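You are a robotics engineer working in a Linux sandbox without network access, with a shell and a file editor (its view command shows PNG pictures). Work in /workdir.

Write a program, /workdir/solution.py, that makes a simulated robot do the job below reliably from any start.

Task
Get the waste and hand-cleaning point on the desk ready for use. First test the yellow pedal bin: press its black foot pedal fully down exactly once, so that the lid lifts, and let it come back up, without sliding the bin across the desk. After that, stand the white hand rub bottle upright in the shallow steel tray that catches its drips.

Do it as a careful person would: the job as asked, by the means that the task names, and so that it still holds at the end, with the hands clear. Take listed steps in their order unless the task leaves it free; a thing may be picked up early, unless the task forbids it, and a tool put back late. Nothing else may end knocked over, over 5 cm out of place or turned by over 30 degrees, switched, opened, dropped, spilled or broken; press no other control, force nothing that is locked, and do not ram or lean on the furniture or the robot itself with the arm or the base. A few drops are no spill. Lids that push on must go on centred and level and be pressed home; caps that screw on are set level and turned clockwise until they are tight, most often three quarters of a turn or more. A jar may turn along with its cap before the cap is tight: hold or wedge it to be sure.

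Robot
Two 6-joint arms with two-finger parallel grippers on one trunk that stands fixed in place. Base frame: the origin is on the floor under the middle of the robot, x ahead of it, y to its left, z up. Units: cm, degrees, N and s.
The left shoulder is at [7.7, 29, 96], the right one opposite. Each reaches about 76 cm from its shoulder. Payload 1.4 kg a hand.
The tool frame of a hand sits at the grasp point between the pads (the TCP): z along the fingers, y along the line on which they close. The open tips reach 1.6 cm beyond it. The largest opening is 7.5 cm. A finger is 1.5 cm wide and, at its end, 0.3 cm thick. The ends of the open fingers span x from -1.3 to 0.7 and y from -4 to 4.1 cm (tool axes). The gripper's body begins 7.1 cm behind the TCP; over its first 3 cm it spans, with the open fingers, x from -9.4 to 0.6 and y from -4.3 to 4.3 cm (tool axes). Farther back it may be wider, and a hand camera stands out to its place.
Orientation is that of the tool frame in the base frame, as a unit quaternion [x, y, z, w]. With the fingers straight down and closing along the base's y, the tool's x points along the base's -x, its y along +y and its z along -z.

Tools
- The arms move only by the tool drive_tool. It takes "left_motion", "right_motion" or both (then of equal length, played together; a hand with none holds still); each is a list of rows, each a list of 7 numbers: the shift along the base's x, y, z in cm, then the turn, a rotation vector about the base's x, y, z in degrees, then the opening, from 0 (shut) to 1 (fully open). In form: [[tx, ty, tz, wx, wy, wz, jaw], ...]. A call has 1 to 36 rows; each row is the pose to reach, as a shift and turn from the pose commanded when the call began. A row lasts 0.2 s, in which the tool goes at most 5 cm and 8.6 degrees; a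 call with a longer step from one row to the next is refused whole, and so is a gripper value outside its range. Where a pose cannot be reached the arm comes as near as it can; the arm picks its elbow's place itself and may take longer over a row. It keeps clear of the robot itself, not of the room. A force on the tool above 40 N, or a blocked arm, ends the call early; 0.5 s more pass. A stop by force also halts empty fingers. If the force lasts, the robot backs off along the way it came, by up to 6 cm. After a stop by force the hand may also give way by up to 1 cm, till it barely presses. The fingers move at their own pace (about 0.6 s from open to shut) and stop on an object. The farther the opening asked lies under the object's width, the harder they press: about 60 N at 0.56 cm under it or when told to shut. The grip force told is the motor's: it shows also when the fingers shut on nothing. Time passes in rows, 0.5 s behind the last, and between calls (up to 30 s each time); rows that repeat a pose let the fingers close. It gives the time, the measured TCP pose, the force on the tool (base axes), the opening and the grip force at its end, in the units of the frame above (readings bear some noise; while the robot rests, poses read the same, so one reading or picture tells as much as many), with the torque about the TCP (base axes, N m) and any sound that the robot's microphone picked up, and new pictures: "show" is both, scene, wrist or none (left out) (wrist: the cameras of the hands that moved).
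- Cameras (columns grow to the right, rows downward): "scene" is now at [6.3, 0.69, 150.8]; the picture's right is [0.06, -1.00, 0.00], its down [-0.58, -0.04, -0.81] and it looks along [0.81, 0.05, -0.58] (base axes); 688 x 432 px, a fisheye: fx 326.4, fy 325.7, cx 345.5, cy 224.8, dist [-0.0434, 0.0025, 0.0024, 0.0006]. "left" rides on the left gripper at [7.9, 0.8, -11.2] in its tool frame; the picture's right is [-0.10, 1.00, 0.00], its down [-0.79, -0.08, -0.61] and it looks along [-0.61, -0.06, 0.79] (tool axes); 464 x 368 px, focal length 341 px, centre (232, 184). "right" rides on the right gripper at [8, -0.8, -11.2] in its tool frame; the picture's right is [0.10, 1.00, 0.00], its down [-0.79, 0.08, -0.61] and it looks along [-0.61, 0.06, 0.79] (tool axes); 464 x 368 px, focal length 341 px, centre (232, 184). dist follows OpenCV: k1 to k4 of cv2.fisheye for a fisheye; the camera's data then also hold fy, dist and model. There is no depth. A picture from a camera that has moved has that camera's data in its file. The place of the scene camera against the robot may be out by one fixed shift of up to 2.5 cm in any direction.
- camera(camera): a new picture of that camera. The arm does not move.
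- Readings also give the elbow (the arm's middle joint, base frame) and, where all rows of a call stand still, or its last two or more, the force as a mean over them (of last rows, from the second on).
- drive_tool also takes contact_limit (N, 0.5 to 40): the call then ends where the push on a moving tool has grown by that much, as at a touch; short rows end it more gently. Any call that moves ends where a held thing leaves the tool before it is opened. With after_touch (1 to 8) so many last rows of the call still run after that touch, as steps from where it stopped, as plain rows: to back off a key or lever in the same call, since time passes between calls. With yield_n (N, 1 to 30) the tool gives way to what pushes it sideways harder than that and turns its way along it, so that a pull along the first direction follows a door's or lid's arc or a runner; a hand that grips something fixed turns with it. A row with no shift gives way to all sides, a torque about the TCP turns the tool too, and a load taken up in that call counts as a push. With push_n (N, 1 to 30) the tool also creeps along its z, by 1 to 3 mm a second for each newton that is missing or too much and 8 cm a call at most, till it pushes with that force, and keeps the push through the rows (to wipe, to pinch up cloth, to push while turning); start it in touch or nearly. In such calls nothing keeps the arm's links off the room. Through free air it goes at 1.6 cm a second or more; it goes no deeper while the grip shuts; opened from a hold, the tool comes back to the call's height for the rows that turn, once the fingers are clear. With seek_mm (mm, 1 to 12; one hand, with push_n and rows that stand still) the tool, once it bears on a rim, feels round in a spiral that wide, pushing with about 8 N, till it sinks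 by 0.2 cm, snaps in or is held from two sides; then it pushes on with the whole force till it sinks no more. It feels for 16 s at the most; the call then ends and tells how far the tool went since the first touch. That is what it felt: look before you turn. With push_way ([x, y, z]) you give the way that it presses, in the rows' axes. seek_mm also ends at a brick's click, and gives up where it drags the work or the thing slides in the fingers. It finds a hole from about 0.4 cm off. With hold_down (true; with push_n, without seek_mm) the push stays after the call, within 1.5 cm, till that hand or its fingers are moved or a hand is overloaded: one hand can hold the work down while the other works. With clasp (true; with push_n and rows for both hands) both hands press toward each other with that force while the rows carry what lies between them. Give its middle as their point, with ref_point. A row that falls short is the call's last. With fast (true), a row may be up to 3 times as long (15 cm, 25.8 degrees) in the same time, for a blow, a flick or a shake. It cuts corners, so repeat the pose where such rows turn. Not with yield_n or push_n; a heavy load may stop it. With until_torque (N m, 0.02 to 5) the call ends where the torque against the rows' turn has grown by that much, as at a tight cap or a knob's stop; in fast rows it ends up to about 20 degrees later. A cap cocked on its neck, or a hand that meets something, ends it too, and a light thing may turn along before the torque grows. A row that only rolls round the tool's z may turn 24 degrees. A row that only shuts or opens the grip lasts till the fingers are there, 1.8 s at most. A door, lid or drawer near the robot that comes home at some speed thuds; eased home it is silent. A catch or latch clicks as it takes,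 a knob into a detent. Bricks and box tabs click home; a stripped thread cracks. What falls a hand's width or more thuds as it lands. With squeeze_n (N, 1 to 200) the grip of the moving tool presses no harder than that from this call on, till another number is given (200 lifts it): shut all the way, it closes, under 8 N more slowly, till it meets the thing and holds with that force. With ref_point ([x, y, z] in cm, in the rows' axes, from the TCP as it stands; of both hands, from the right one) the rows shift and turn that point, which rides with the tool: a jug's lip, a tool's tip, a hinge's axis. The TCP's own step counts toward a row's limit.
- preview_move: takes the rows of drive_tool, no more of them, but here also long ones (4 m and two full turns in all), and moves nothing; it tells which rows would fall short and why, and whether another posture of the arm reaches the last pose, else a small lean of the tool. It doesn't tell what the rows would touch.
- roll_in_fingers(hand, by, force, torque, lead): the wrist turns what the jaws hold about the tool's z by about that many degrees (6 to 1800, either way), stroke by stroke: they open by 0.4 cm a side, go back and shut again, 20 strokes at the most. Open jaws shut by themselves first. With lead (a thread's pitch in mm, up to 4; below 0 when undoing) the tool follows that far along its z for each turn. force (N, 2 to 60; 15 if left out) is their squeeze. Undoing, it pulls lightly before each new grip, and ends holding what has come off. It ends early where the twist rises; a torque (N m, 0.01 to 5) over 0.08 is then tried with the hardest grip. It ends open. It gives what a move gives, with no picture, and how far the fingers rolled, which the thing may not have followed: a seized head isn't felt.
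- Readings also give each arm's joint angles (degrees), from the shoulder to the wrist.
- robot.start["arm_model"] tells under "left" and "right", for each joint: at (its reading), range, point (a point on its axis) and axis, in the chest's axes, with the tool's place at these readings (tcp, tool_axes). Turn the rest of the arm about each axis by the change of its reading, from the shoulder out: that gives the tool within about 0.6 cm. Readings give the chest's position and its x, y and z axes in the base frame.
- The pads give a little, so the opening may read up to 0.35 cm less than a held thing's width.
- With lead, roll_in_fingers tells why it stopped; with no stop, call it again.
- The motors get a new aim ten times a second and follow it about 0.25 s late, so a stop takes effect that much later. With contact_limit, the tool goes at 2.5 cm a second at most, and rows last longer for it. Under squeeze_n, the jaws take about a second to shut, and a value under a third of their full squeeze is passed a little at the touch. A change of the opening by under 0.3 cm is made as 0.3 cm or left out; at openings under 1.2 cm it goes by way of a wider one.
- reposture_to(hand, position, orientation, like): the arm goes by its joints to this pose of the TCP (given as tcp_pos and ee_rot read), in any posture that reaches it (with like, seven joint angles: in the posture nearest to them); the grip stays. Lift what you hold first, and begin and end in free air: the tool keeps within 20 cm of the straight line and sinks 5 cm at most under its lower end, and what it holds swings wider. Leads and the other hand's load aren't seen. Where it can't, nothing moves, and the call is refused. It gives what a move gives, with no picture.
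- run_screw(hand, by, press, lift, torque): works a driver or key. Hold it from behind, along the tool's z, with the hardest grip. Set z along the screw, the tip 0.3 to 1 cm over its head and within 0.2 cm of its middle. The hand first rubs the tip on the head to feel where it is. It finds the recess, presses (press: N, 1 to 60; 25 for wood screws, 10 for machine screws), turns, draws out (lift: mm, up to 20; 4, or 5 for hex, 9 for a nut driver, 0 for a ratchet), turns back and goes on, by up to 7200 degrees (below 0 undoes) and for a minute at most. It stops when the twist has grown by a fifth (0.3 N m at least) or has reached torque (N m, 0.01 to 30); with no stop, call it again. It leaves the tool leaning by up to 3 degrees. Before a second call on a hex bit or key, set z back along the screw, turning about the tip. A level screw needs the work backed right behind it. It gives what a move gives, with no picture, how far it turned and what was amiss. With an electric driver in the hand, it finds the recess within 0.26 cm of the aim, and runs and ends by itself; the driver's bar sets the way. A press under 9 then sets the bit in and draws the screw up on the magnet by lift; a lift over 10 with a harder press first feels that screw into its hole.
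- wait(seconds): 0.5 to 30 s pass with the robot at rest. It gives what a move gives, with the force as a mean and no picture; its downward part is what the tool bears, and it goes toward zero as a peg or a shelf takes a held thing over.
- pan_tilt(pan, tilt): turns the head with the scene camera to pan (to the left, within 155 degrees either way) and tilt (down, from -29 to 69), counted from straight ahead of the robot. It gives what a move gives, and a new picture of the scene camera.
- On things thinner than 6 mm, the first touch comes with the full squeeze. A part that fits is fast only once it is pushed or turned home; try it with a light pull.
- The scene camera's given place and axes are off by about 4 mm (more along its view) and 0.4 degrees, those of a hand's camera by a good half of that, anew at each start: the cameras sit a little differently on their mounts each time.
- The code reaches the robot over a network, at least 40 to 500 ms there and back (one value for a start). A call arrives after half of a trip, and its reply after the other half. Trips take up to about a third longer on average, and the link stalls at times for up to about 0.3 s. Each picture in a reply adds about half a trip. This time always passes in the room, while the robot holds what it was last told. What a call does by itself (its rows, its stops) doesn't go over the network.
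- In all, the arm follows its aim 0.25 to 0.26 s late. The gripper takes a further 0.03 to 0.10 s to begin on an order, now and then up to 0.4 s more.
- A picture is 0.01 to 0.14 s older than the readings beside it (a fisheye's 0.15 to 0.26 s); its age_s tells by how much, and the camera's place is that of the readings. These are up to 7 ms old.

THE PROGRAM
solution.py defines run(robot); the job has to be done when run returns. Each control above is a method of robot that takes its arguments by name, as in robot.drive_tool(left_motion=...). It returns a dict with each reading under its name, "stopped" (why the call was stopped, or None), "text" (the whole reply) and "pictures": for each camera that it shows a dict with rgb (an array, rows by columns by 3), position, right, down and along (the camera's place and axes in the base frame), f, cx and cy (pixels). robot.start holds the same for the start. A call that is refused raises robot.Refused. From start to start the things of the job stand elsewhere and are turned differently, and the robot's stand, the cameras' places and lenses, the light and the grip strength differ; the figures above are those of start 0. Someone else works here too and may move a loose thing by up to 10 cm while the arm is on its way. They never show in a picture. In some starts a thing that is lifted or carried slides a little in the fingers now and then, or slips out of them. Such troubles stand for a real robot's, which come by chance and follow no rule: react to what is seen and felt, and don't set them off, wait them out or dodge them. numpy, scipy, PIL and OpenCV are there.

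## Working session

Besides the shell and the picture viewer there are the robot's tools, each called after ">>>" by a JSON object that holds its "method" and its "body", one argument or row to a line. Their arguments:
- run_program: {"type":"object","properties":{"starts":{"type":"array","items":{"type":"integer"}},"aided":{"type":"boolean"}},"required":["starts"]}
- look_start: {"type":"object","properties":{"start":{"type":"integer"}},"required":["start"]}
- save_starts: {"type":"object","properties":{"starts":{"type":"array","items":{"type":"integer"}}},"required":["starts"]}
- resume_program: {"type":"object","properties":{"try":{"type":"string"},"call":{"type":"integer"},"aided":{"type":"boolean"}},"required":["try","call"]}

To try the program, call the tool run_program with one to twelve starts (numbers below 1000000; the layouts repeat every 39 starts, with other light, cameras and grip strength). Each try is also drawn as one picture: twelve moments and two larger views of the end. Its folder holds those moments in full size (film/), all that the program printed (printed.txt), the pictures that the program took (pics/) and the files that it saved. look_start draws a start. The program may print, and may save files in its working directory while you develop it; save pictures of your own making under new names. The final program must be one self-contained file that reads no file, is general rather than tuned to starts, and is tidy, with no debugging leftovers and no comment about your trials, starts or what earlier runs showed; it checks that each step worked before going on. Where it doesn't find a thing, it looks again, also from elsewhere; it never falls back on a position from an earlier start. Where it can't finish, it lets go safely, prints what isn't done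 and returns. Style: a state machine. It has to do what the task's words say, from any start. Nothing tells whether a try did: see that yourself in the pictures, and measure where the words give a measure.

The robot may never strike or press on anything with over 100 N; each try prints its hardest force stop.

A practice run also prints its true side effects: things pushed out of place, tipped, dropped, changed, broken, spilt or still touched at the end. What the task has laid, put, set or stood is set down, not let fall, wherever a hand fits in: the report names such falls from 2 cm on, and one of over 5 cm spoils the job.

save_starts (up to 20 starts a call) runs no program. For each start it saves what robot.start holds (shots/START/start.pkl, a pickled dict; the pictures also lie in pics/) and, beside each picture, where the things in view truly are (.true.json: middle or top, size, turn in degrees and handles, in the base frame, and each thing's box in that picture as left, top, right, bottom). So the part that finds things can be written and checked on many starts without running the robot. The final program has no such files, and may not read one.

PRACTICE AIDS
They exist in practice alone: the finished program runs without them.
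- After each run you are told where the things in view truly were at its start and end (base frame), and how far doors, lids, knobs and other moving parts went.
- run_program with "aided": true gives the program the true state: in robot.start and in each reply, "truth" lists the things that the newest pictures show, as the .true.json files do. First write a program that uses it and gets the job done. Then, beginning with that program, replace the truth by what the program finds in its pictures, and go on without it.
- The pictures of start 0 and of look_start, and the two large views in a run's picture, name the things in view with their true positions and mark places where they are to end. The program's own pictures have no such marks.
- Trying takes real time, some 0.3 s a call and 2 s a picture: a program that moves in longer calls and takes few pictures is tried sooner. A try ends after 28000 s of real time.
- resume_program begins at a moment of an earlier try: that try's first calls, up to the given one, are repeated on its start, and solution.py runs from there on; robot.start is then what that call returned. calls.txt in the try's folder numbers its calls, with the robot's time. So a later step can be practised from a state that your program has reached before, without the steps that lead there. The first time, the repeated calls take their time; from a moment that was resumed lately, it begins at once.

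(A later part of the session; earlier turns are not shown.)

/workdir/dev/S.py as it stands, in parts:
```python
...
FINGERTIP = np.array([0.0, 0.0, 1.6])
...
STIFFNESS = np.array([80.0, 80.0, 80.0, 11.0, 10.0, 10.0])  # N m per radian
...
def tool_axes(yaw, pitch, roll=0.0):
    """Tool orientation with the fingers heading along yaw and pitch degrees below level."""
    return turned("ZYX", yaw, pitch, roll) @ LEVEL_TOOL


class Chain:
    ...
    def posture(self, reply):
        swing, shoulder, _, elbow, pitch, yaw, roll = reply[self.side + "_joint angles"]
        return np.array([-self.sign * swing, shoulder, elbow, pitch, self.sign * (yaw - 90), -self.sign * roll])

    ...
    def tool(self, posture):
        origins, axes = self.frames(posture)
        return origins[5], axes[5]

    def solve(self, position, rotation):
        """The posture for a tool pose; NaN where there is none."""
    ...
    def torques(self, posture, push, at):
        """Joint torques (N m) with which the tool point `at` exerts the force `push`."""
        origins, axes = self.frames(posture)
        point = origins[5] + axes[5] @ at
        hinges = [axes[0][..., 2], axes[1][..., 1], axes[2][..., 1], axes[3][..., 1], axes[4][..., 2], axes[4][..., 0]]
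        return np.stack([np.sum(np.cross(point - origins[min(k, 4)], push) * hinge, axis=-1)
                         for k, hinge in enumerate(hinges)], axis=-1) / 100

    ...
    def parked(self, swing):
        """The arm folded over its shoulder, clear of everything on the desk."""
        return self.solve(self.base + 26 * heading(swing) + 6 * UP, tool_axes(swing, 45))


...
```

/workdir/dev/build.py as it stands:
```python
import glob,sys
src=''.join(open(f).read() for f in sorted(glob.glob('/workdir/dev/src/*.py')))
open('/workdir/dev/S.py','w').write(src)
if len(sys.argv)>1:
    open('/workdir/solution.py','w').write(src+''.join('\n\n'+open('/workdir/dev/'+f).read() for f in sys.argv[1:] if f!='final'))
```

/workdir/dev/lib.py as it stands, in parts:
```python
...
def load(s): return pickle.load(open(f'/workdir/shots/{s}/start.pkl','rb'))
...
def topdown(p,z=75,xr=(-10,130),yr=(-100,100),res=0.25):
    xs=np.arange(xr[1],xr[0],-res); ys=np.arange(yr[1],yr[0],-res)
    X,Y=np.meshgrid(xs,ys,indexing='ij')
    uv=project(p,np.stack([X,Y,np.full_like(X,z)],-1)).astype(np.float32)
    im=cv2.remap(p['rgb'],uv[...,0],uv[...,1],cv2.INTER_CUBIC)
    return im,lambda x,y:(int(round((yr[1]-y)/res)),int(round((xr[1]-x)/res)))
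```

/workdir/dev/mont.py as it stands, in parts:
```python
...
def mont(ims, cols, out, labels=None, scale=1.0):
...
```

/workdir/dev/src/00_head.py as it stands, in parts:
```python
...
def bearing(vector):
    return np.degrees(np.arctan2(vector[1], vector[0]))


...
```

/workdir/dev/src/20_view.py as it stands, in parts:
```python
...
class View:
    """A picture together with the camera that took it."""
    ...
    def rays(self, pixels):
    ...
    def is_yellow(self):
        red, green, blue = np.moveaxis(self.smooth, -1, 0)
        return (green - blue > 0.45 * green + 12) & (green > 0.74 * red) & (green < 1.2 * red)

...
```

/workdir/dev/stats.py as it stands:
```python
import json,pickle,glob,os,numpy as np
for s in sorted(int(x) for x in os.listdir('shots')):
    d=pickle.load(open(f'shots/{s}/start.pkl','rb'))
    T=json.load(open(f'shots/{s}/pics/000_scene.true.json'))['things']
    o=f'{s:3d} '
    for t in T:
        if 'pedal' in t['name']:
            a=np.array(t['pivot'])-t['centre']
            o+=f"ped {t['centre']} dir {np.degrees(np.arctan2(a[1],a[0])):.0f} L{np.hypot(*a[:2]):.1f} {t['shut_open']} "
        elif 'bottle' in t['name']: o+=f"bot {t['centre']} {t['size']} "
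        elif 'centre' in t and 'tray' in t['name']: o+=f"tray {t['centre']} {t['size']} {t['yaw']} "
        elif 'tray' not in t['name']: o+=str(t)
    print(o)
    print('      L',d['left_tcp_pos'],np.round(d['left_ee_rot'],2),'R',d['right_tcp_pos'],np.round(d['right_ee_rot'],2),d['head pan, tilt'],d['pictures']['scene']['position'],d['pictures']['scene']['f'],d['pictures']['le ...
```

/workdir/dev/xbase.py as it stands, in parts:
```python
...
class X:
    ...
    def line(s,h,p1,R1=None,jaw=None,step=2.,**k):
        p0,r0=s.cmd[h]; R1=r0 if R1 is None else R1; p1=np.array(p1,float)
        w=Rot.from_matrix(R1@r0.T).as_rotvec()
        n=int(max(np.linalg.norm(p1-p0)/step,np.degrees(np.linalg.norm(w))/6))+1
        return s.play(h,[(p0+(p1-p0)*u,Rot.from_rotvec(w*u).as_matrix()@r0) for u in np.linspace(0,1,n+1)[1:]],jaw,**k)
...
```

```bash
cd /workdir && python3 dev/stats.py | cut -c1-200; python3 - <<'E'
import pickle
L=pickle.load(open('runs/009_start17/log.pkl','rb'))
print([t for t,_ in L])
r=L[6][1]
for k,v in r.items():
    if k not in('pictures','text'): print(k, str(v)[:700])
print(r['text'][:1500])
print({k:(v if k!='rgb' else v.shape) for k,v in r['pictures']['right'].items()})
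E
```

```text
  0 ped [73.6, -9.7, 78.9] dir 2 L24.5 [0.0, 6.0] bot [66.0, 3.2, 84.5] [6.8, 6.8, 19.0] 
      L [30.45, 13.29, 99.05] [ 0.  1. -0. -0.] R [27.77, -44.1, 95.62] [ 0.    1.   -0.   -0.01] [3.7, 35.4] [  6.3    0.69 150.8 ] 326.4 341.4
  1 ped [63.7, -17.7, 78.9] dir 3 L24.4 [0.0, 6.0] bot [59.2, 4.9, 84.5] [6.8, 6.8, 19.0] tray [53.6, 19.1, 75.9] [20.0, 12.0, 1.8] 174.0 
      L [30.91, 12.92, 95.99] [ 0.    1.   -0.    0.01] R [26.93, -45.66, 95.8] [ 0.  1. -0.  0.] [-11.9, 52.4] [  4.28  -1.88 147.82] 326.4 341.4
  2 ped [70.4, -14.6, 78.9] dir 0 L24.5 [0.0, 6.0] bot [60.9, -3.3, 84.5] [6.8, 6.8, 19.0] tray [61.8, 14.2, 75.9] [20.0, 12.0, 1.8] 143.0 
      L [29.48, 15.46, 99.0] [ 0.  1. -0. -0.] R [25.9, -46.62, 97.99] [ 0.  1. -0. -0.] [5.6, 62.5] [  2.95   0.73 146.34] 326.4 341.4
  3 ped [53.9, -22.7, 78.9] dir -2 L24.5 [0.0, 6.0] bot [61.6, 1.7, 84.5] [6.8, 6.8, 19.0] tray [63.9, 15.4, 75.9] [20.0, 12.0, 1.8] 0.0 
      L [35.27, 17.79, 95.99] [0. 1. 0. 0.] R [25.82, -47.06, 99.42] [ 0.    1.   -0.01 -0.  ] [-5.2, 61.0] [  3.2   -0.7  146.55] 326.4 341.4
  4 ped [64.2, -8.0, 78.9] dir 5 L24.5 [0.0, 6.0] bot [59.4, 9.3, 84.5] [6.8, 6.8, 19.0] tray [69.1, 25.5, 75.9] [20.0, 12.0, 1.8] -161.0 
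      L [32.99, 21.98, 95.93] [-0.  1.  0.  0.] R [28.37, -43.55, 95.79] [ 0.  1. -0. -0.] [28.7, 57.3] [  2.75   4.02 147.06] 326.4 341.4
  5 ped [37.3, -68.6, 78.9] dir -47 L24.5 [0.0, 6.0] bot [38.7, -54.7, 84.5] [6.8, 6.8, 19.0] {'name': 'soiled waste bin', 'centre': [47.5, -79.6, 92.2], 'size': [25.0, 25.0, 34.5], 'yaw': -137.0, 'ti
      L [27.33, -0.5, 98.49] [0. 1. 0. 0.] R [18.59, -62.72, 96.07] [ 0.    1.   -0.01 -0.  ] [-27.2, 25.4] [  5.69  -5.29 152.77] 326.4 341.4
  6 ped [55.8, -11.8, 78.9] dir -3 L24.5 [0.0, 6.0] bot [50.4, 2.4, 84.5] [6.8, 6.8, 19.0] tray [59.1, 33.7, 75.9] [20.0, 12.0, 1.8] -58.0 
      L [32.17, 22.94, 95.9] [-0.  1. -0.  0.] R [28.25, -43.07, 95.59] [ 0.  1. -0. -0.] [11.3, 42.4] [  5.47   2.02 149.51] 326.4 341.4
  7 ped [63.1, -9.9, 78.9] dir 4 L24.5 [0.0, 6.0] bot [52.8, 7.6, 84.5] [6.8, 6.8, 19.0] tray [61.8, 32.1, 75.9] [20.0, 12.0, 1.8] -121.0 
      L [33.31, 21.25, 95.92] [0. 1. 0. 0.] R [31.97, -9.18, 95.97] [-0.    1.    0.01  0.  ] [-10.3, 65.3] [  2.42  -1.27 145.99] 326.4 341.4
  8 ped [60.3, 36.6, 78.9] dir 47 L24.5 [0.0, 6.0] bot [37.9, 38.6, 84.5] [6.8, 6.8, 19.0] tray [44.5, 60.1, 75.9] [20.0, 12.0, 1.8] -81.0 
      L [28.41, 31.42, 95.88] [0. 1. 0. 0.] R [27.08, 2.18, 96.03] [-0.  1.  0. -0.] [57.8, 29.9] [  1.44   9.57 151.87] 326.4 341.4
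  9 ped [59.3, -1.2, 78.9] dir 6 L24.5 [0.0, 6.0] bot [57.4, 17.2, 84.5] [6.8, 6.8, 19.0] tray [53.6, 31.1, 75.9] [20.0, 12.0, 1.8] 4.0 
      L [28.64, 26.9, 95.83] [ 0.  1. -0. -0.] R [29.93, -40.42, 98.78] [ 0.  1. -0. -0.] [-7.3, 37.3] [  6.08  -1.36 150.45] 326.4 341.4
 10 ped [58.8, -14.1, 78.9] dir 2 L24.5 [0.0, 6.0] bot [55.0, -5.0, 84.5] [6.8, 6.8, 19.0] tray [63.1, 24.4, 75.9] [20.0, 12.0, 1.8] -148.0 
      L [29.98, 14.61, 102.68] [ 0.  1. -0. -0.] R [26.76, -45.74, 98.66] [ 0.  1. -0. -0.] [23.3, 68.8] [  1.41   2.58 145.57] 326.4 341.4
 11 ped [68.0, -18.7, 78.9] dir -3 L24.5 [0.0, 6.0] bot [63.7, -8.0, 84.5] [6.8, 6.8, 19.0] tray [64.3, 17.0, 75.9] [20.0, 12.0, 1.8] 56.0 
      L [30.42, 13.29, 95.97] [ 0.  1. -0.  0.] R [25.45, -47.32, 95.75] [ 0.    1.   -0.01  0.  ] [-9.1, 52.5] [  4.34  -1.43 147.79] 326.4 341.4
 12 ped [60.4, -19.7, 78.9] dir 1 L24.5 [0.0, 6.0] bot [65.0, 6.2, 84.5] [6.8, 6.8, 19.0] 
      L [29.7, 15.41, 99.82] [ 0.    1.   -0.    0.01] R [27.13, -45.44, 95.75] [ 0.  1. -0.  0.] [6.4, 47.3] [  5.07   1.09 148.66] 326.4 341.4
 13 ped [55.4, -24.6, 78.9] dir -5 L24.5 [0.0, 6.0] bot [64.4, -7.0, 84.5] [6.8, 6.8, 19.0] tray [65.8, 13.2, 75.9] [20.0, 12.0, 1.8] 122.0 
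      L [32.47, 8.29, 95.94] [-0.  1.  0.  0.] R [24.58, -48.26, 100.88] [ 0.  1. -0. -0.] [-13.4, 68.8] [  1.77  -1.51 145.57] 326.4 341.4
 14 ped [74.2, -13.1, 78.9] dir 3 L24.5 [0.0, 6.0] bot [64.0, 0.3, 84.5] [6.8, 6.8, 19.0] 
      L [25.29, 9.79, 101.21] [ 0.  1.  0. -0.] R [30.2, -14.3, 98.0] [0. 1. 0. 0.] [4.2, 56.0] [  3.95   0.62 147.26] 326.4 341.4
 15 ped [63.9, -5.1, 78.9] dir 7 L24.6 [0.0, 6.0] bot [55.8, 6.7, 84.5] [6.8, 6.8, 19.0] tray [61.2, 34.0, 75.9] [20.0, 12.0, 1.8] -179.0 
      L [31.13, 24.66, 96.03] [-0.    1.    0.    0.01] R [32.28, -8.7, 95.95] [-0.  1. -0.  0.] [-1.8, 46.2] [  5.24  -0.31 148.83] 326.4 341.4
 16 ped [60.5, -6.9, 78.9] dir 4 L24.6 [0.0, 6.0] bot [55.3, 8.2, 84.5] [6.8, 6.8, 19.0] tray [62.0, 27.9, 75.9] [20.0, 12.0, 1.8] 76.0 
      L [37.24, 26.48, 95.99] [-0.  1.  0.  0.] R [28.74, -42.68, 100.14] [ 0.  1. -0.  0.] [7.4, 59.7] [  3.35   1.03 146.72] 326.4 341.4
 17 ped [56.3, -13.3, 78.9] dir 1 L24.5 [0.0, 6.0] bot [54.7, 4.4, 84.5] [6.8, 6.8, 19.0] tray [60.4, 17.3, 75.9] [20.0, 12.0, 1.8] -8.0 
      L [30.25, 13.81, 95.93] [ 0.  1. -0. -0.] R [27.06, -45.35, 95.82] [ 0.  1. -0. -0.] [0.9, 52.9] [4.4000e+00 1.4000e-01 1.4773e+02] 326.4 341.4
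 18 ped [63.3, -9.1, 78.9] dir 2 L24.5 [0.0, 6.0] bot [57.2, 6.0, 84.5] [6.8, 6.8, 19.0] tray [60.2, 31.2, 75.9] [20.0, 12.0, 1.8] 148.0 
      L [31.38, 24.07, 95.91] [0. 1. 0. 0.] R [28.45, -43.07, 95.71] [ 0.  1. -0. -0.] [35.7, 41.0] [  3.87   6.08 149.77] 326.4 341.4
 19 ped [51.9, -23.3, 78.9] dir -3 L24.5 [0.0, 6.0] bot [57.0, -4.4, 84.5] [6.8, 6.8, 19.0] tray [61.1, 13.8, 75.9] [20.0, 12.0, 1.8] 42.0 
      L [30.62, 12.86, 95.92] [ 0.  1. -0. -0.] R [25.02, -48.25, 95.85] [ 0.  1. -0. -0.] [-20.2, 64.6] [  2.19  -2.5  146.07] 326.4 341.4
 20 ped [66.0, -18.4, 78.9] dir -1 L24.5 [0.0, 6.0] bot [59.3, -2.7, 84.5] [6.8, 6.8, 19.0] tray [68.0, 24.9, 75.9] [20.0, 12.0, 1.8] 24.0 
      L [30.34, 14.06, 95.94] [0. 1. 0. 0.] R [26.64, -45.93, 95.75] [ 0.    1.   -0.01  0.  ] [-2.8, 55.5] [  4.03  -0.42 147.34] 326.4 341.4
 21 ped [62.4, -7.7, 78.9] dir 5 L24.5 [0.0, 6.0] bot [57.7, 10.1, 84.5] [6.8, 6.8, 19.0] tray [55.1, 24.3, 75.9] [20.0, 12.0, 1.8] 180.0 
      L [31.4, 23.96, 95.86] [0. 1. 0. 0.] R [28.45, -43.14, 95.71] [ 0.  1. -0. -0.] [-15.7, 37.8] [  5.72  -2.89 150.36] 326.4 341.4
 22 ped [65.4, -16.0, 78.9] dir 4 L24.4 [0.0, 6.0] bot [57.5, 3.5, 84.5] [6.8, 6.8, 19.0] tray [65.0, 29.0, 75.9] [20.0, 12.0, 1.8] -11.0 
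      L [33.2, 21.26, 98.77] [ 0.  1. -0.  0.] R [27.71, -44.59, 95.77] [ 0.  1. -0. -0.] [-6.0, 42.4] [  5.62  -1.08 149.52] 326.4 341.4
 23 ped [63.0, -17.9, 78.9] dir 4 L24.6 [0.0, 6.0] bot [52.2, -0.2, 84.5] [6.8, 6.8, 19.0] tray [50.8, 19.1, 75.9] [20.0, 12.0, 1.8] -95.0 
      L [31.08, 11.99, 96.02] [ 0.  1. -0.  0.] R [26.46, -46.28, 98.51] [ 0.  1. -0.  0.] [23.5, 34.9] [  5.45   4.38 150.9 ] 326.4 341.4
 24 ped [64.4, -26.4, 78.9] dir -6 L24.5 [0.0, 6.0] bot [61.5, -12.8, 84.5] [6.8, 6.8, 19.0] 
      L [26.99, 4.61, 95.98] [0. 1. 0. 0.] R [23.71, -48.97, 101.06] [ 0.    1.   -0.01  0.  ] [-2.5, 59.8] [  3.39  -0.34 146.71] 326.4 341.4
 25 ped [63.5, 40.0, 78.9] dir 42 L24.6 [0.0, 6.0] bot [48.9, 42.3, 84.5] [6.8, 6.8, 19.0] tray [32.3, 56.9, 75.9] [20.0, 12.0, 1.8] 127.0 
      L [27.29, 28.59, 95.88] [0. 1. 0. 0.] R [27.17, 2.47, 95.96] [-0.  1.  0.  0.] [62.4, 68.8] [ -1.57   5.8  145.57] 326.4 341.4
 26 ped [60.3, -9.2, 78.9] dir 3 L24.5 [0.0, 6.0] bot [50.5, 15.8, 84.5] [6.8, 6.8, 19.0] tray [71.4, 17.3, 75.9] [20.0, 12.0, 1.8] 147.0 
      L [33.99, 19.37, 95.84] [ 0.    1.   -0.   -0.01] R [28.05, -43.39, 99.82] [ 0.  1. -0. -0.] [28.1, 38.9] [  4.76   5.01 150.15] 326.4 341.4
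 27 ped [62.2, -13.4, 78.9] dir 2 L24.5 [0.0, 6.0] bot [67.2, 7.0, 84.5] [6.8, 6.8, 19.0] tray [57.5, 24.3, 75.9] [20.0, 12.0, 1.8] 142.0 
      L [35.44, 17.59, 95.95] [-0.  1.  0.  0.] R [27.6, -44.15, 99.12] [ 0.  1. -0. -0.] [16.8, 40.2] [  5.45   3.03 149.91] 326.4 341.4
 28 ped [59.6, -18.8, 78.9] dir -0 L24.5 [0.0, 6.0] bot [56.0, -11.0, 84.5] [6.8, 6.8, 19.0] tray [69.6, 21.0, 75.9] [20.0, 12.0, 1.8] -94.0 
      L [32.03, 9.18, 96.04] [ 0.    1.   -0.01  0.  ] R [28.62, -17.02, 101.27] [-0.  1.  0.  0.] [-4.7, 32.2] [  6.53  -0.91 151.43] 326.4 341.4
 29 ped [50.5, -19.2, 78.9] dir -5 L24.5 [0.0, 6.0] bot [50.2, 0.3, 84.5] [6.8, 6.8, 19.0] tray [58.3, 17.4, 75.9] [20.0, 12.0, 1.8] -117.0 
      L [30.36, 13.87, 99.55] [ 0.  1. -0.  0.] R [26.09, -46.57, 95.81] [ 0.    1.   -0.01 -0.  ] [-6.6, 46.9] [  5.11  -1.13 148.72] 326.4 341.4
 30 ped [54.7, -15.5, 78.9] dir -3 L24.5 [0.0, 6.0] bot [53.7, 4.8, 84.5] [6.8, 6.8, 19.0] {'name': 'soiled waste bin', 'centre': [69.7, -16.2, 92.2], 'size': [25.0, 25.0, 34.5], 'yaw': -93.0, 'tilt':
      L [30.45, 13.43, 101.2] [ 0.  1.  0. -0.] R [35.06, -17.92, 95.92] [ 0.  1.  0. -0.] [-7.2, 66.7] [  2.24  -0.87 145.82] 326.4 341.4
 31 ped [64.3, -17.5, 78.9] dir -3 L24.5 [0.0, 6.0] bot [75.7, 0.7, 84.5] [6.8, 6.8, 19.0] tray [64.5, 26.0, 75.9] [20.0, 12.0, 1.8] -45.0 
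      L [31.12, 11.72, 96.0] [ 0.  1. -0.  0.] R [26.93, -45.27, 101.41] [ 0.  1. -0.  0.] [-9.9, 36.9] [  6.03  -1.85 150.52] 326.4 341.4
 32 ped [65.5, -6.8, 78.9] dir 4 L24.4 [0.0, 6.0] bot [64.0, 17.2, 84.5] [6.8, 6.8, 19.0] tray [65.2, 38.8, 75.9] [20.0, 12.0, 1.8] -147.0 
      L [35.03, 22.73, 95.93] [ 0.  1. -0.  0.] R [29.6, -40.91, 95.67] [ 0.  1. -0. -0.] [7.9, 64.9] [  2.52   0.99 146.03] 326.4 341.4
 33 ped [33.9, -64.0, 78.9] dir -48 L24.5 [0.0, 6.0] bot [33.9, -54.0, 84.5] [6.8, 6.8, 19.0] tray [59.7, -34.6, 75.9] [20.0, 12.0, 1.8] 78.0 
      L [27.15, -1.8, 96.2] [ 0.  1. -0. -0.] R [24.0, -31.18, 99.56] [-0.  1.  0.  0.] [-69.1, 50.0] [ -1.26  -8.77 148.2 ] 326.4 341.4
 34 ped [56.1, -23.3, 78.9] dir -3 L24.4 [0.0, 6.0] bot [61.7, -1.2, 84.5] [6.8, 6.8, 19.0] tray [67.3, 15.6, 75.9] [20.0, 12.0, 1.8] 154.0 
      L [30.85, 12.38, 98.97] [ 0.  1. -0. -0.] R [25.45, -47.46, 95.81] [ 0.  1. -0. -0.] [-7.5, 52.6] [  4.37  -1.19 147.78] 326.4 341.4
 35 ped [57.2, -16.1, 78.9] dir -1 L24.5 [0.0, 6.0] bot [66.4, 2.6, 84.5] [6.8, 6.8, 19.0] tray [56.1, 21.0, 75.9] [20.0, 12.0, 1.8] -88.0 
      L [30.37, 13.6, 95.94] [ 0.  1. -0. -0.] R [27.01, -45.64, 95.69] [ 0.  1. -0. -0.] [-7.3, 28.8] [  6.7   -1.44 152.09] 326.4 341.4
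 36 ped [58.0, -9.0, 78.9] dir 1 L24.5 [0.0, 6.0] bot [52.7, 15.1, 84.5] [6.8, 6.8, 19.0] {'name': 'soiled waste bin', 'centre': [73.0, -8.8, 92.2], 'size': [25.0, 25.0, 34.5], 'yaw': -89.0, 'tilt': 0
      L [29.37, 15.81, 99.54] [ 0.  1. -0.  0.] R [30.94, -12.32, 96.03] [-0.    1.    0.01  0.  ] [35.3, 46.0] [  3.45   5.71 148.87] 326.4 341.4
 37 ped [70.2, -24.9, 78.9] dir -4 L24.6 [0.0, 6.0] bot [53.8, -3.0, 84.5] [6.8, 6.8, 19.0] tray [69.2, -0.4, 75.9] [20.0, 12.0, 1.8] 88.0 
      L [25.62, 9.44, 101.01] [ 0.  1. -0.  0.] R [35.1, -18.24, 95.95] [0. 1. 0. 0.] [9.0, 31.7] [  6.47   1.75 151.52] 326.4 341.4
 38 ped [50.7, -24.2, 78.9] dir -3 L24.5 [0.0, 6.0] bot [59.5, -5.7, 84.5] [6.8, 6.8, 19.0] tray [53.4, 20.0, 75.9] [20.0, 12.0, 1.8] -108.0 
      L [30.31, 14.17, 95.92] [0. 1. 0. 0.] R [25.27, -47.73, 95.79] [ 0.  1. -0. -0.] [2.2, 61.4] [  3.16   0.29 146.5 ] 326.4 341.4
['survey', 'far', 'hover', 'touch', 'F5', 'F8', 'F11', 'F14', 'F17', 'F20', 'F23', 'F26', 'F29', 'F32', 'down', 'up']
stopped None
t 23.8
left_tcp_pos [16.87, 53.58, 102.01]
left_ee_rot [-0.499, 0.779, 0.208, 0.317]
left_ft_force [0.9, 0.8, 0.3]
left_ft_torque [-0.01, 0.01, 0.06]
left_gripper_width 7.5
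left_finger_force 0.1
left_joint angles [-64.8, -33.7, 0.0, 127.8, 41.2, 90.8, 0.1]
left_elbow [0.6, 18.62, 118.0]
right_tcp_pos [54.3, -13.66, 81.0]
right_ee_rot [-0.154, 0.933, 0.053, 0.322]
right_ft_force [2.0, -0.1, 10.3]
right_ft_torque [0.11, -0.03, 0.08]
right_gripper_width 0.0
right_finger_force 40.5
right_joint angles [18.7, 38.9, 0.0, 98.4, 4.6, 90.0, 0.0]
right_elbow [23.6, -24.08, 116.6]
right joints allow a turn about the tool's z of [120.0, -120.0]
chest position [-0.01, 0.01, 96.01]
chest axes [[1.0, 0.0, 0.0002], [0.0, 1.0, 0.0], [-0.0002, 0.0, 1.0]]
head pan, tilt [0.0, 45.1]
truth [{'name': 'soiled waste bin pedal', 'centre': [56.3, -13.3, 78.9], 'handles': [[56.0, -13.3, 79.4]], 'moves': 'turns', 'axis': [0.02, -1.0, 0.0], 'pivot': [80.8, -12.7, 78.6], 'now': 0.0, 'shut_open': [0.0, 6.0]}, {'name': 'hand rub bottle', 'centre': [54.7, 4.4, 84.5], 'size': [6.8, 6.8, 19.0], 'yaw': 10.0, 'tilt': 0, 'foot_top_z': [75.0, 94.0]}, {'name': 'instrument tray', 'top': [60.4, 17.3, 75.3], 'size': [18.0, 10.0], 'yaw': -8.0}, {'name': 'soiled waste bin', 'centre': [71.3, -12.9, 92.2], 'size': [25.0, 25.0, 34.5], 'yaw': -89.0, 'tilt': 0, 'foot_top_z': [75.0, 109.5]}, {'name': 'instrument tray', 'centre': [60.4, 17.3, 75.9], 'size': [20.0, 12.0, 1.8], 'yaw': -8.0, 'tilt': 0, 'foot_t
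t: 23.8
left_tcp_pos: [16.87, 53.58, 102.01]
left_ee_rot: [-0.499, 0.779, 0.208, 0.317]
left_ft_force: [0.9, 0.8, 0.3]
left_ft_torque: [-0.01, 0.01, 0.06]
left_gripper_width: 7.5
left_finger_force: 0.1
left_joint angles: [-64.8, -33.7, 0.0, 127.8, 41.2, 90.8, 0.1]
left_elbow: [0.6, 18.62, 118.0]
right_tcp_pos: [54.3, -13.66, 81.0]
right_ee_rot: [-0.154, 0.933, 0.053, 0.322]
right_ft_force: [2.0, -0.1, 10.3]
right_ft_torque: [0.11, -0.03, 0.08]
right_gripper_width: 0.0
right_finger_force: 40.5
right_joint angles: [18.7, 38.9, 0.0, 98.4, 4.6, 90.0, 0.0]
right_elbow: [23.6, -24.08, 116.6]
right joints allow a turn about the tool's z of: [120.0, -120.0]
chest position: [-0.01, 0.01, 96.01]
chest axes: [[1.0, 0.0, 0.0002], [0.0, 1.0, 0.0], [-0.0002, 0.0, 1.0]]
head pan, tilt: [0.0, 45.1]
{'position': array([ 41.98, -18.56,  84.93]), 'right': array([-0.3916,  0.9182, -0.0587]), 'down': array([0.2047, 0.1491, 0.9674]), 'along': array([ 0.8971,  0.3668, -0.2464]), 'f': 341.4, 'cx': 232.0, 'cy': 184.0, 'age_s': 0.04, 'rgb': (368, 464, 3)}
```

View /workdir/start0/pics/000_scene.png

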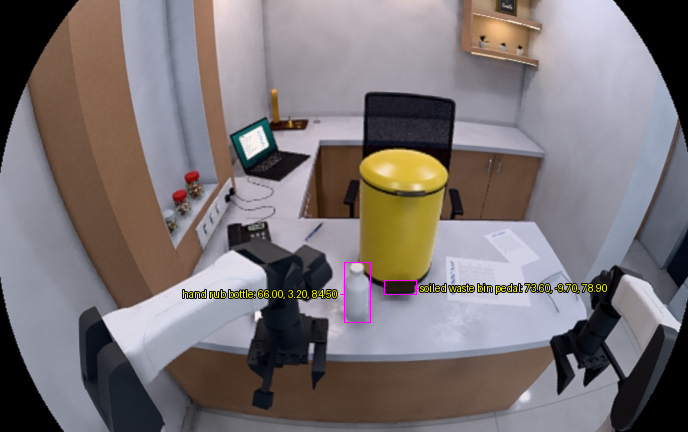

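```bash
cd /workdir && cat > dev/src/40_arm.py <<'E'
# ---------------------------------------------------------------- driving an arm

FRICTION_LAG = np.array([0.0, 0.0, 0.0, 0.0, 0.0, 0.0])  # degrees by which a moving joint trails
MOST_ROWS, ROW_TURN = 36, 7.5


class Halted(Exception):
    """A move ended before its last row."""


def between(postures, step):
    """A path through postures on which no joint turns by more than step at a time."""
    path = [postures[0][None]]
    for here, there in zip(postures, postures[1:]):
        path.append(np.linspace(here, there, int(np.abs(there - here).max() / step) + 2)[1:])
    return np.concatenate(path)


class Arm(Chain):
    """Drives one arm. Its joints are soft, so each command leads the aim by what they will give."""

    def __init__(self, robot, side):
        super().__init__(robot.start, side)
        self.robot, self.jaw = robot, 1.0
        self.read(robot.start)
        self.start_over()

    def read(self, reply):
        self.now = self.posture(reply)
        self.position = np.array(reply[self.side + "_tcp_pos"])
        self.rotation = Rotation.from_quat(reply[self.side + "_ee_rot"]).as_matrix()
        self.force = np.array(reply[self.side + "_ft_force"])
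        self.opening = reply[self.side + "_gripper_width"]

    def start_over(self):
        """Take the measured posture as the commanded one, as the robot does after a stop."""
        self.aim = self.command = self.now
        self.push, self.lead, self.trim = np.zeros(3), np.zeros(6), np.zeros(6)

    def give(self, posture, push):
        return np.degrees(self.torques(posture, push, FINGERTIP) / STIFFNESS)

    def move(self, postures=(), pace=4.0, push=None, rest=1, **options):
        """Go through the postures at pace cm a row, while the tool's push changes evenly to push."""
        aims = between([self.aim, self.aim, *postures], 1.0)
        pushes = np.linspace(self.push, self.push if push is None else push, len(aims))
        leads = [self.lead]
        for step in np.diff(aims, axis=0):
            leads.append(np.clip(leads[-1] + 5 * step, -FRICTION_LAG, FRICTION_LAG))
        commands = aims + self.give(aims, pushes) + leads + self.trim
        self.aim, self.push, self.lead = aims[-1], pushes[-1], leads[-1]
        self.send(between([self.command, *commands[1:]], 0.5), pace, rest, options)

    def send(self, commands, pace, rest, options):
        positions, rotations = self.tool(commands)
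        turns = Rotation.from_matrix(rotations[1:] @ np.swapaxes(rotations[:-1], 1, 2)).magnitude()
        steps = np.maximum(np.linalg.norm(np.diff(positions, axis=0), axis=1) / pace, np.degrees(turns) / ROW_TURN)
        clock = np.append(0.0, np.cumsum(steps + 1e-6))
        ticks = np.append(np.linspace(0, clock[-1], int(clock[-1]) + 2)[1:], [clock[-1]] * rest)
        commands = np.stack([np.interp(ticks, clock, joint) for joint in commands.T], axis=1)
        for batch in np.array_split(commands, -(-len(commands) // MOST_ROWS)):
            (origin, axes), (positions, rotations) = self.tool(self.command), self.tool(batch)
            rows = np.column_stack([positions - origin, Rotation.from_matrix(rotations @ axes.T).as_rotvec(degrees=True),
                                    np.full(len(batch), self.jaw)])
            reply = self.robot.drive_tool(**{self.side + "_motion": rows.tolist()}, **options)
            self.command = batch[-1]
            self.read(reply)
            trouble = reply["stopped"] or next((key for key in reply if "out of reach" in key), None)
            if trouble:
                self.start_over()
                raise Halted(trouble)


E
cat > dev/h_log.py <<'E'
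import pickle as _pickle
np.set_printoptions(precision=2, suppress=True, linewidth=200)
LOG = []
class _Spy:
    def __init__(s, robot):
        s._r = robot; s.start = robot.start; s.Refused = robot.Refused
        LOG.append(('start', {}, dict(robot.start)))
    def __getattr__(s, name):
        f = getattr(s._r, name)
        def call(**k):
            r = f(**k); LOG.append((name, k, dict(r))); return r
        return call
def note(tag, **k): LOG.append(('note', tag, k))
_run = run
def run(robot):
    try: _run(_Spy(robot))
    finally: _pickle.dump(LOG, open('log.pkl', 'wb'))
E
cat > dev/e1.py <<'E'
def run(robot):
    v=View(robot.start['pictures']['scene'])
    n,lab,st,cen=cv2.connectedComponentsWithStats(v.is_yellow.astype(np.uint8)); k=1+st[1:,4].argmax()
    b=bearing(v.rays(cen[k]))
    arms=[Arm(robot,s) for s in('left','right')]
    for a,sw in zip(arms,(b+75,b-50)):
        try: a.move([a.parked(a.aim[0]),a.parked(sw)])
        except Halted as e: print('halt',a.side,sw,e,a.now)
    r=robot.pan_tilt(pan=float(b+15),tilt=47); note('survey')
    r=robot.pan_tilt(pan=float(b+30),tilt=55); note('survey')
    a=arms[0] if b>-30 else arms[1]
    if abs(b)>25: return
    q=a.solve(a.base+[46,0,12],tool_axes(0,30))
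    a.move([a.parked(0),q]); d=np.array([4,-4,-4,-4,4,4.]); E=[]
    for s in(1,-1):
        a.move([q+s*d,q],pace=2); E.append(s*np.sign(d)*(a.now-a.command))
    print('lag',(E[0]+E[1])/2,'off',(E[0]-E[1])/2*np.sign(d))
E
python3 dev/build.py e1.py h_log.py
```

```text
(no output)
```

>>> {"method": "run_program", "body": {
  "starts": [39,40,41,42,43,44,45,46,47,48,49,50],
  "aided": true
}}

```text
start 39: the program ran to its end; ended at 20 s after 7 calls; force stops 0; side effects: none; picture: runs/010_start39/film.png
truly, at the start (base frame, cm): soiled waste bin pedal middle [73.6, -9.7, 78.9], turned to -0.0 degrees (shut 0.0, open 6.0); hand rub bottle middle [66.0, 3.1, 84.5], turned 83.0 degrees; instrument tray top [69.9, 28.9, 75.3], turned 12.0 degrees; instrument tray middle [69.9, 28.9, 75.9], turned 12.0 degrees
truly, at the end (base frame, cm): soiled waste bin pedal middle [73.6, -9.7, 78.9], turned to -0.0 degrees (shut 0.0, open 6.0); hand rub bottle middle [66.0, 3.1, 84.5], turned 83.0 degrees; instrument tray top [69.9, 28.9, 75.3], turned 12.0 degrees; instrument tray middle [69.9, 28.9, 75.9], turned 12.0 degrees
truly, parts that move: soiled waste bin pedal turns from 0 (shut) to 6 (open) degrees: -0 at the start, -0 to -0 on the way, -0 at the end
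lag [0.2  0.3  0.55 0.5  0.3  0.35] off [ 0.2   0.05  0.38 -0.38 -0.2  -0.05]

start 40: the program ran to its end; ended at 22 s after 7 calls; force stops 0; side effects: none; picture: runs/010_start40/film.png
truly, at the start (base frame, cm): soiled waste bin pedal middle [63.7, -17.8, 78.9], turned to -0.0 degrees (shut 0.0, open 6.0); hand rub bottle middle [59.2, 4.9, 84.5], turned 99.0 degrees; instrument tray top [53.6, 19.1, 75.3], turned 174.0 degrees; instrument tray middle [53.6, 19.1, 75.9], turned 174.0 degrees
truly, at the end (base frame, cm): soiled waste bin pedal middle [63.7, -17.8, 78.9], turned to -0.0 degrees (shut 0.0, open 6.0); hand rub bottle middle [59.2, 4.9, 84.5], turned 99.0 degrees; instrument tray top [53.6, 19.1, 75.3], turned 174.0 degrees; instrument tray middle [53.6, 19.1, 75.9], turned 174.0 degrees; handset middle [82.5, 39.5, 80.8], turned -67.0 degrees; desk phone middle [84.8, 35.2, 78.5], turned -67.0 degrees
truly, parts that move: soiled waste bin pedal turns from 0 (shut) to 6 (open) degrees: -0 at the start, -0 to -0 on the way, -0 at the end
lag [0.15 0.6  0.35 0.55 0.4  0.3 ] off [ 0.05 -0.05  0.28 -0.13 -0.1   0.1 ]

start 41: the program ran to its end; ended at 21 s after 7 calls; force stops 0; side effects: none; picture: runs/010_start41/film.png
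truly, at the start (base frame, cm): soiled waste bin pedal middle [70.4, -14.6, 78.9], turned to -0.0 degrees (shut 0.0, open 6.0); hand rub bottle middle [60.9, -3.3, 84.5], turned 56.0 degrees; instrument tray top [61.8, 14.2, 75.3], turned 143.0 degrees; instrument tray middle [61.8, 14.2, 75.9], turned 143.0 degrees
truly, at the end (base frame, cm): soiled waste bin pedal middle [70.4, -14.6, 78.9], turned to -0.0 degrees (shut 0.0, open 6.0); hand rub bottle middle [60.9, -3.3, 84.5], turned 56.0 degrees; instrument tray top [61.8, 14.2, 75.3], turned 143.0 degrees; instrument tray middle [61.8, 14.2, 75.9], turned 143.0 degrees
truly, parts that move: soiled waste bin pedal turns from 0 (shut) to 6 (open) degrees: -0 at the start, -0 to -0 on the way, -0 at the end
lag [0.35 0.5  0.55 0.4  0.25 0.3 ] off [ 0.05  0.05 -0.12 -0.08 -0.25  0.1 ]

start 42: the program ran to its end; ended at 22 s after 7 calls; force stops 0; side effects: none; picture: runs/010_start42/film.png
truly, at the start (base frame, cm): soiled waste bin pedal middle [53.9, -22.7, 78.9], turned to -0.0 degrees (shut 0.0, open 6.0); hand rub bottle middle [61.6, 1.7, 84.5], turned -110.0 degrees; instrument tray top [63.9, 15.4, 75.3], turned 1.0 degrees; instrument tray middle [63.9, 15.4, 75.9], turned 1.0 degrees
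truly, at the end (base frame, cm): soiled waste bin pedal middle [53.9, -22.7, 78.9], turned to -0.0 degrees (shut 0.0, open 6.0); hand rub bottle middle [61.6, 1.7, 84.5], turned -110.0 degrees; instrument tray top [63.9, 15.4, 75.3], turned 1.0 degrees; instrument tray middle [63.9, 15.4, 75.9], turned 1.0 degrees
truly, parts that move: soiled waste bin pedal turns from 0 (shut) to 6 (open) degrees: -0 at the start, -0 to -0 on the way, -0 at the end
lag [0.3  0.4  0.45 0.4  0.2  0.4 ] off [ 0.   -0.05  0.28 -0.28  0.    0.1 ]

start 43: the program ran to its end; ended at 21 s after 7 calls; force stops 0; side effects: none; picture: runs/010_start43/film.png
truly, at the start (base frame, cm): soiled waste bin pedal middle [64.2, -8.0, 78.9], turned to -0.0 degrees (shut 0.0, open 6.0); hand rub bottle middle [59.4, 9.3, 84.5], turned 77.0 degrees; instrument tray top [69.1, 25.5, 75.3], turned -161.0 degrees
truly, at the end (base frame, cm): soiled waste bin pedal middle [64.2, -8.0, 78.9], turned to -0.0 degrees (shut 0.0, open 6.0); hand rub bottle middle [59.4, 9.3, 84.5], turned 77.0 degrees; instrument tray top [69.1, 25.5, 75.3], turned -161.0 degrees; instrument tray middle [69.1, 25.5, 75.9], turned -161.0 degrees
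truly, parts that move: soiled waste bin pedal turns from 0 (shut) to 6 (open) degrees: -0 at the start, -0 to -0 on the way, -0 at the end
lag [0.2  0.55 0.5  0.3  0.25 0.15] off [ 0.2   0.1  -0.17 -0.08 -0.05  0.15]

start 44: the program ran to its end; ended at 12 s after 4 calls; force stops 0; side effects: none; picture: runs/010_start44/film.png
truly, at the start (base frame, cm): soiled waste bin pedal middle [37.3, -68.6, 78.9], turned to -0.0 degrees (shut 0.0, open 6.0); hand rub bottle middle [38.7, -54.7, 84.5], turned -48.0 degrees; instrument tray top [61.2, -42.4, 75.3], turned -137.0 degrees; instrument tray middle [61.2, -42.4, 75.9], turned -137.0 degrees
truly, at the end (base frame, cm): soiled waste bin pedal middle [37.3, -68.6, 78.9], turned to -0.0 degrees (shut 0.0, open 6.0); hand rub bottle middle [38.7, -54.7, 84.5], turned -48.0 degrees; instrument tray top [61.2, -42.4, 75.3], turned -137.0 degrees
truly, parts that move: soiled waste bin pedal turns from 0 (shut) to 6 (open) degrees: -0 at the start, -0 to -0 on the way, -0 at the end

start 45: the program ran to its end; ended at 20 s after 7 calls; force stops 0; side effects: none; picture: runs/010_start45/film.png
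truly, at the start (base frame, cm): soiled waste bin pedal middle [55.8, -11.8, 78.9], turned to -0.0 degrees (shut 0.0, open 6.0); hand rub bottle middle [50.4, 2.5, 84.5], turned -17.0 degrees; instrument tray middle [59.1, 33.7, 75.9], turned -58.0 degrees
truly, at the end (base frame, cm): soiled waste bin pedal middle [55.8, -11.8, 78.9], turned to -0.0 degrees (shut 0.0, open 6.0); hand rub bottle middle [50.4, 2.5, 84.5], turned -17.0 degrees; instrument tray top [59.1, 33.7, 75.3], turned -58.0 degrees; instrument tray middle [59.1, 33.7, 75.9], turned -58.0 degrees; handset middle [87.5, 37.3, 80.8], turned -73.0 degrees
truly, parts that move: soiled waste bin pedal turns from 0 (shut) to 6 (open) degrees: -0 at the start, -0 to -0 on the way, -0 at the end
lag [0.25 0.55 0.3  0.55 0.35 0.3 ] off [ 0.05  0.4   0.03 -0.23 -0.05 -0.1 ]

start 46: the program ran to its end; ended at 19 s after 7 calls; force stops 0; side effects: none; picture: runs/010_start46/film.png
truly, at the start (base frame, cm): soiled waste bin pedal middle [63.1, -9.9, 78.9], turned to -0.0 degrees (shut 0.0, open 6.0); hand rub bottle middle [52.8, 7.6, 84.5], turned 85.0 degrees; instrument tray top [61.8, 32.1, 75.3], turned -121.0 degrees; instrument tray middle [61.8, 32.1, 75.9], turned -121.0 degrees
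truly, at the end (base frame, cm): soiled waste bin pedal middle [63.1, -9.9, 78.9], turned to -0.0 degrees (shut 0.0, open 6.0); hand rub bottle middle [52.8, 7.6, 84.5], turned 85.0 degrees; instrument tray top [61.8, 32.1, 75.3], turned -121.0 degrees; instrument tray middle [61.8, 32.1, 75.9], turned -121.0 degrees; handset middle [82.9, 48.0, 80.8], turned -65.0 degrees
truly, parts that move: soiled waste bin pedal turns from 0 (shut) to 6 (open) degrees: -0 at the start, -0 to -0 on the way, -0 at the end
lag [0.15 0.6  0.25 0.45 0.3  0.3 ] off [ 0.05  0.05  0.08 -0.03 -0.1   0.  ]

start 47: the program ran to its end; ended at 14 s after 4 calls; force stops 0; side effects: none; picture: runs/010_start47/film.png
truly, at the start (base frame, cm): soiled waste bin pedal middle [60.3, 36.6, 78.9], turned to -0.0 degrees (shut 0.0, open 6.0); hand rub bottle middle [37.9, 38.6, 84.5], turned 79.0 degrees; instrument tray top [44.5, 60.1, 75.3], turned -81.0 degrees; instrument tray middle [44.5, 60.1, 75.9], turned -81.0 degrees
truly, at the end (base frame, cm): soiled waste bin pedal middle [60.3, 36.6, 78.9], turned to -0.0 degrees (shut 0.0, open 6.0); hand rub bottle middle [37.9, 38.6, 84.5], turned 79.0 degrees; instrument tray top [44.5, 60.1, 75.3], turned -81.0 degrees; sweet jar middle [11.1, 96.0, 93.6], turned -43.0 degrees
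truly, parts that move: soiled waste bin pedal turns from 0 (shut) to 6 (open) degrees: -0 at the start, -0 to -0 on the way, -0 at the end

start 48: the program ran to its end; ended at 19 s after 7 calls; force stops 0; side effects: none; picture: runs/010_start48/film.png
truly, at the start (base frame, cm): soiled waste bin pedal middle [59.3, -1.2, 78.9], turned to -0.0 degrees (shut 0.0, open 6.0); hand rub bottle middle [57.4, 17.2, 84.5], turned -5.0 degrees; instrument tray top [53.6, 31.1, 75.3], turned 4.0 degrees; instrument tray middle [53.6, 31.1, 75.9], turned 4.0 degrees
truly, at the end (base frame, cm): soiled waste bin pedal middle [59.3, -1.2, 78.9], turned to -0.0 degrees (shut 0.0, open 6.0); hand rub bottle middle [57.4, 17.2, 84.5], turned -5.0 degrees; instrument tray top [53.6, 31.1, 75.3], turned 4.0 degrees; instrument tray middle [53.6, 31.1, 75.9], turned 4.0 degrees; soiled waste bin lid middle [74.1, 0.4, 111.3], turned to -0.0 degrees (shut 0.0, open 94.0); soiled waste bin middle [74.2, 0.4, 92.2], turned -84.0 degrees
truly, parts that move: soiled waste bin pedal turns from 0 (shut) to 6 (open) degrees: -0 at the start, -0 to -0 on the way, -0 at the end; soiled waste bin lid turns from 0 (shut) to 94 (open) degrees: -0 at the start, -0 to -0 on the way, -0 at the end
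lag [0.2  0.35 0.5  0.5  0.1  0.35] off [ 0.    0.1  -0.17  0.32  0.    0.05]

start 49: the program ran to its end; ended at 19 s after 7 calls; force stops 0; side effects: none; picture: runs/010_start49/film.png
truly, at the start (base frame, cm): soiled waste bin pedal middle [58.8, -14.1, 78.9], turned to -0.0 degrees (shut 0.0, open 6.0); hand rub bottle middle [55.0, -5.0, 84.5], turned 173.0 degrees; instrument tray top [63.1, 24.4, 75.3], turned -148.0 degrees; instrument tray middle [63.1, 24.4, 75.9], turned -148.0 degrees
truly, at the end (base frame, cm): soiled waste bin pedal middle [58.8, -14.1, 78.9], turned to -0.0 degrees (shut 0.0, open 6.0); hand rub bottle middle [55.0, -5.0, 84.5], turned 173.0 degrees; instrument tray top [63.1, 24.4, 75.3], turned -148.0 degrees; instrument tray middle [63.1, 24.4, 75.9], turned -148.0 degrees; handset middle [85.8, 38.0, 80.8], turned -67.0 degrees
truly, parts that move: soiled waste bin pedal turns from 0 (shut) to 6 (open) degrees: -0 at the start, -0 to -0 on the way, -0 at the end
lag [0.   0.7  0.   0.8  0.4  0.15] off [-0.1   0.05  0.33 -0.08  0.   -0.05]

start 50: the program ran to its end; ended at 19 s after 7 calls; force stops 0; side effects: none; picture: runs/010_start50/film.png
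truly, at the start (base frame, cm): soiled waste bin pedal middle [68.0, -18.7, 78.9], turned to -0.0 degrees (shut 0.0, open 6.0); hand rub bottle middle [63.7, -8.0, 84.5], turned 3.0 degrees; instrument tray top [64.3, 17.0, 75.3], turned 56.0 degrees; instrument tray middle [64.3, 17.0, 75.9], turned 56.0 degrees; safety glasses middle [57.5, -76.8, 77.0], turned 107.0 degrees; treatment plan sheet middle [68.0, -50.8, 75.0], its own corners [[54.5, -63.0, 75.0], [75.0, -67.5, 75.1], [81.5, -38.6, 75.1], [61.0, -34.0, 75.0]], 100% lying open
truly, at the end (base frame, cm): soiled waste bin pedal middle [68.0, -18.7, 78.9], turned to -0.0 degrees (shut 0.0, open 6.0); hand rub bottle middle [63.7, -8.0, 84.5], turned 3.0 degrees; instrument tray top [64.3, 17.0, 75.3], turned 56.0 degrees; instrument tray middle [64.3, 17.0, 75.9], turned 56.0 degrees; handset middle [85.8, 36.9, 80.8], turned -72.0 degrees
truly, parts that move: soiled waste bin pedal turns from 0 (shut) to 6 (open) degrees: -0 at the start, -0 to -0 on the way, -0 at the end
lag [0.05 0.65 0.45 0.45 0.6  0.2 ] off [ 0.05 -0.1   0.28 -0.13 -0.1   0.  ]
```

```bash
cd /workdir && sed -i 's/FRICTION_LAG = np.array(\[0.0, 0.0, 0.0, 0.0, 0.0, 0.0\])/FRICTION_LAG = np.array([0.2, 0.5, 0.4, 0.45, 0.3, 0.3])/' dev/src/40_arm.py && cd dev && cat > logs.py <<'E'
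import pickle,glob,numpy as np
def log(run): return pickle.load(open(f'/workdir/runs/{run}/log.pkl','rb'))
def runs(pat): return sorted([p.split('/')[-2] for p in glob.glob(f'/workdir/runs/{pat}/log.pkl')],key=lambda s:(s[:3],int(s.split('start')[1])))
def things(*replies):
    out={}
    for r in replies:
        for t in r.get('truth',[]):
            n=t['name']
            k='pedal' if 'pedal' in n else 'bottle' if 'bottle' in n else 'lid' if 'bin lid' in n else 'tray' if 'instrument tray' in n else n
            if k=='tray': t=dict(t); t['centre']=list(t.get('centre',t.get('top'))[:2])+[75]
            out[k]=t
    return out
def surveys(pat):
    for run in runs(pat):
        L=log(run); T=things(*[r for n,_,r in L[:8] if n!='note'])
        for i,(n,k,r) in enumerate(L[:8]):
            if n=='pan_tilt': yield run,r,T
E
python3 - <<'E'
from logs import *; from mont import mont
S=list(surveys('010*'))
mont([r['pictures']['scene']['rgb'][...,::-1] for _,r,_ in [S[i] for i in (0,1,10,16,18,22)]],3,'../view/z.png',scale=.85)
E
```

```text
(no output)
```

View /workdir/view/z.png

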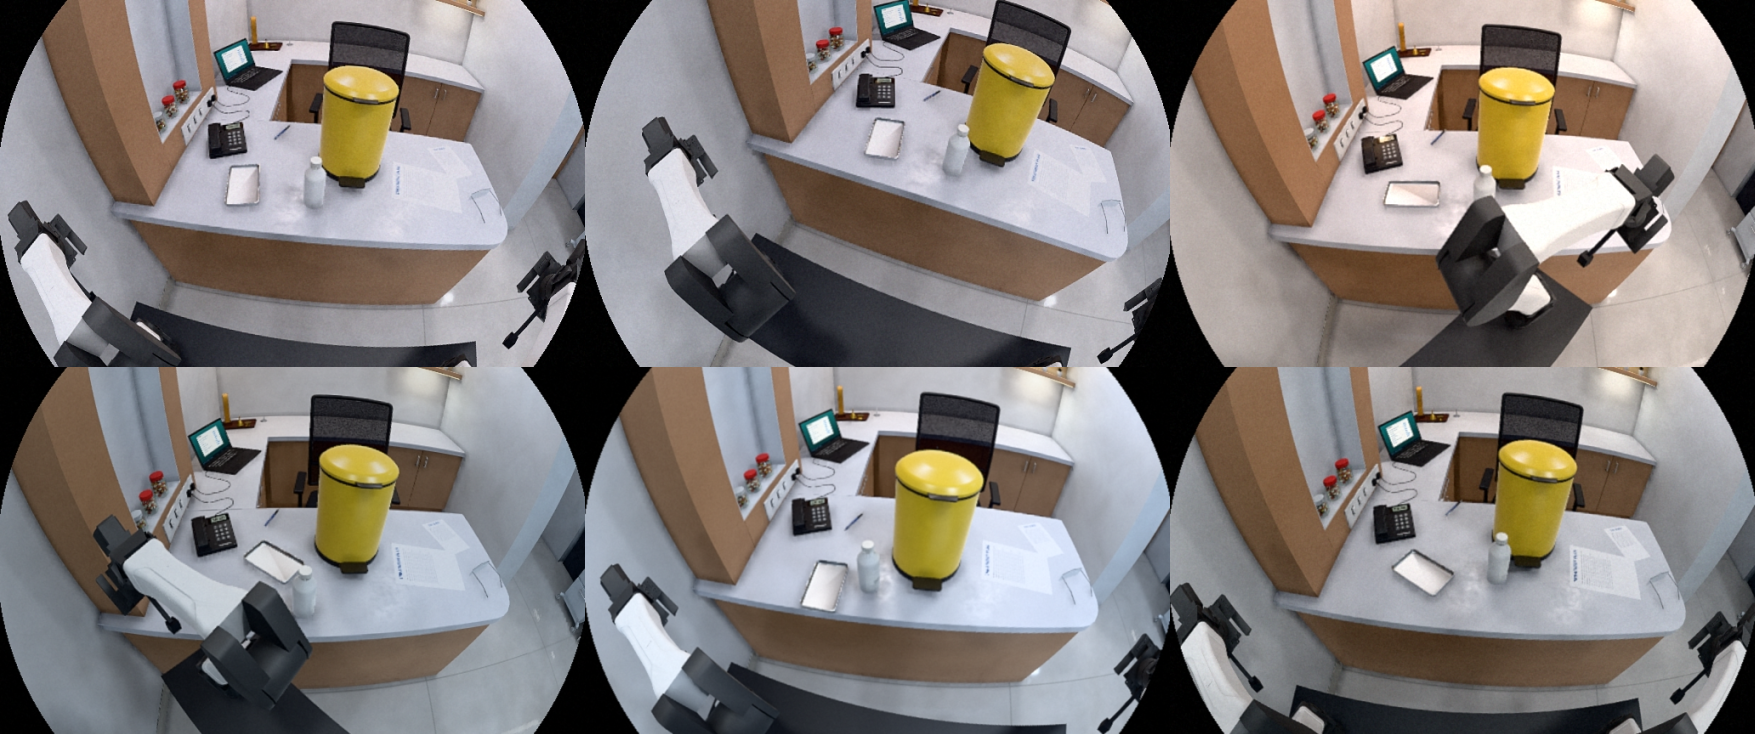

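```bash
cd /workdir/dev && python3 - <<'E'
from logs import *; from mont import mont; import lib,cv2
S=list(surveys('010*')); ims=[]
for p in (S[16][1]['pictures']['scene'],lib.load(24)['pictures']['scene'],S[10][1]['pictures']['scene']):
    im,g=lib.topdown(p,xr=(-30,130),yr=(-110,110),res=.4); im=im[...,::-1].copy()
    for x in range(0,121,40): cv2.line(im,g(x,110),g(x,-110),(0,200,0),1)
    for y in (-90,-60,-30,0,30,60,90): cv2.line(im,g(-30,y),g(130,y),(0,200,0),1)
    for y in(30,-30): cv2.circle(im,g(6,y),int(28/.4),(0,0,255),1); cv2.circle(im,g(6,y),3,(0,0,255),-1)
    ims.append(im)
mont(ims,3,'../view/z.png',[8,24,5])
E
```

```text
(no output)
```

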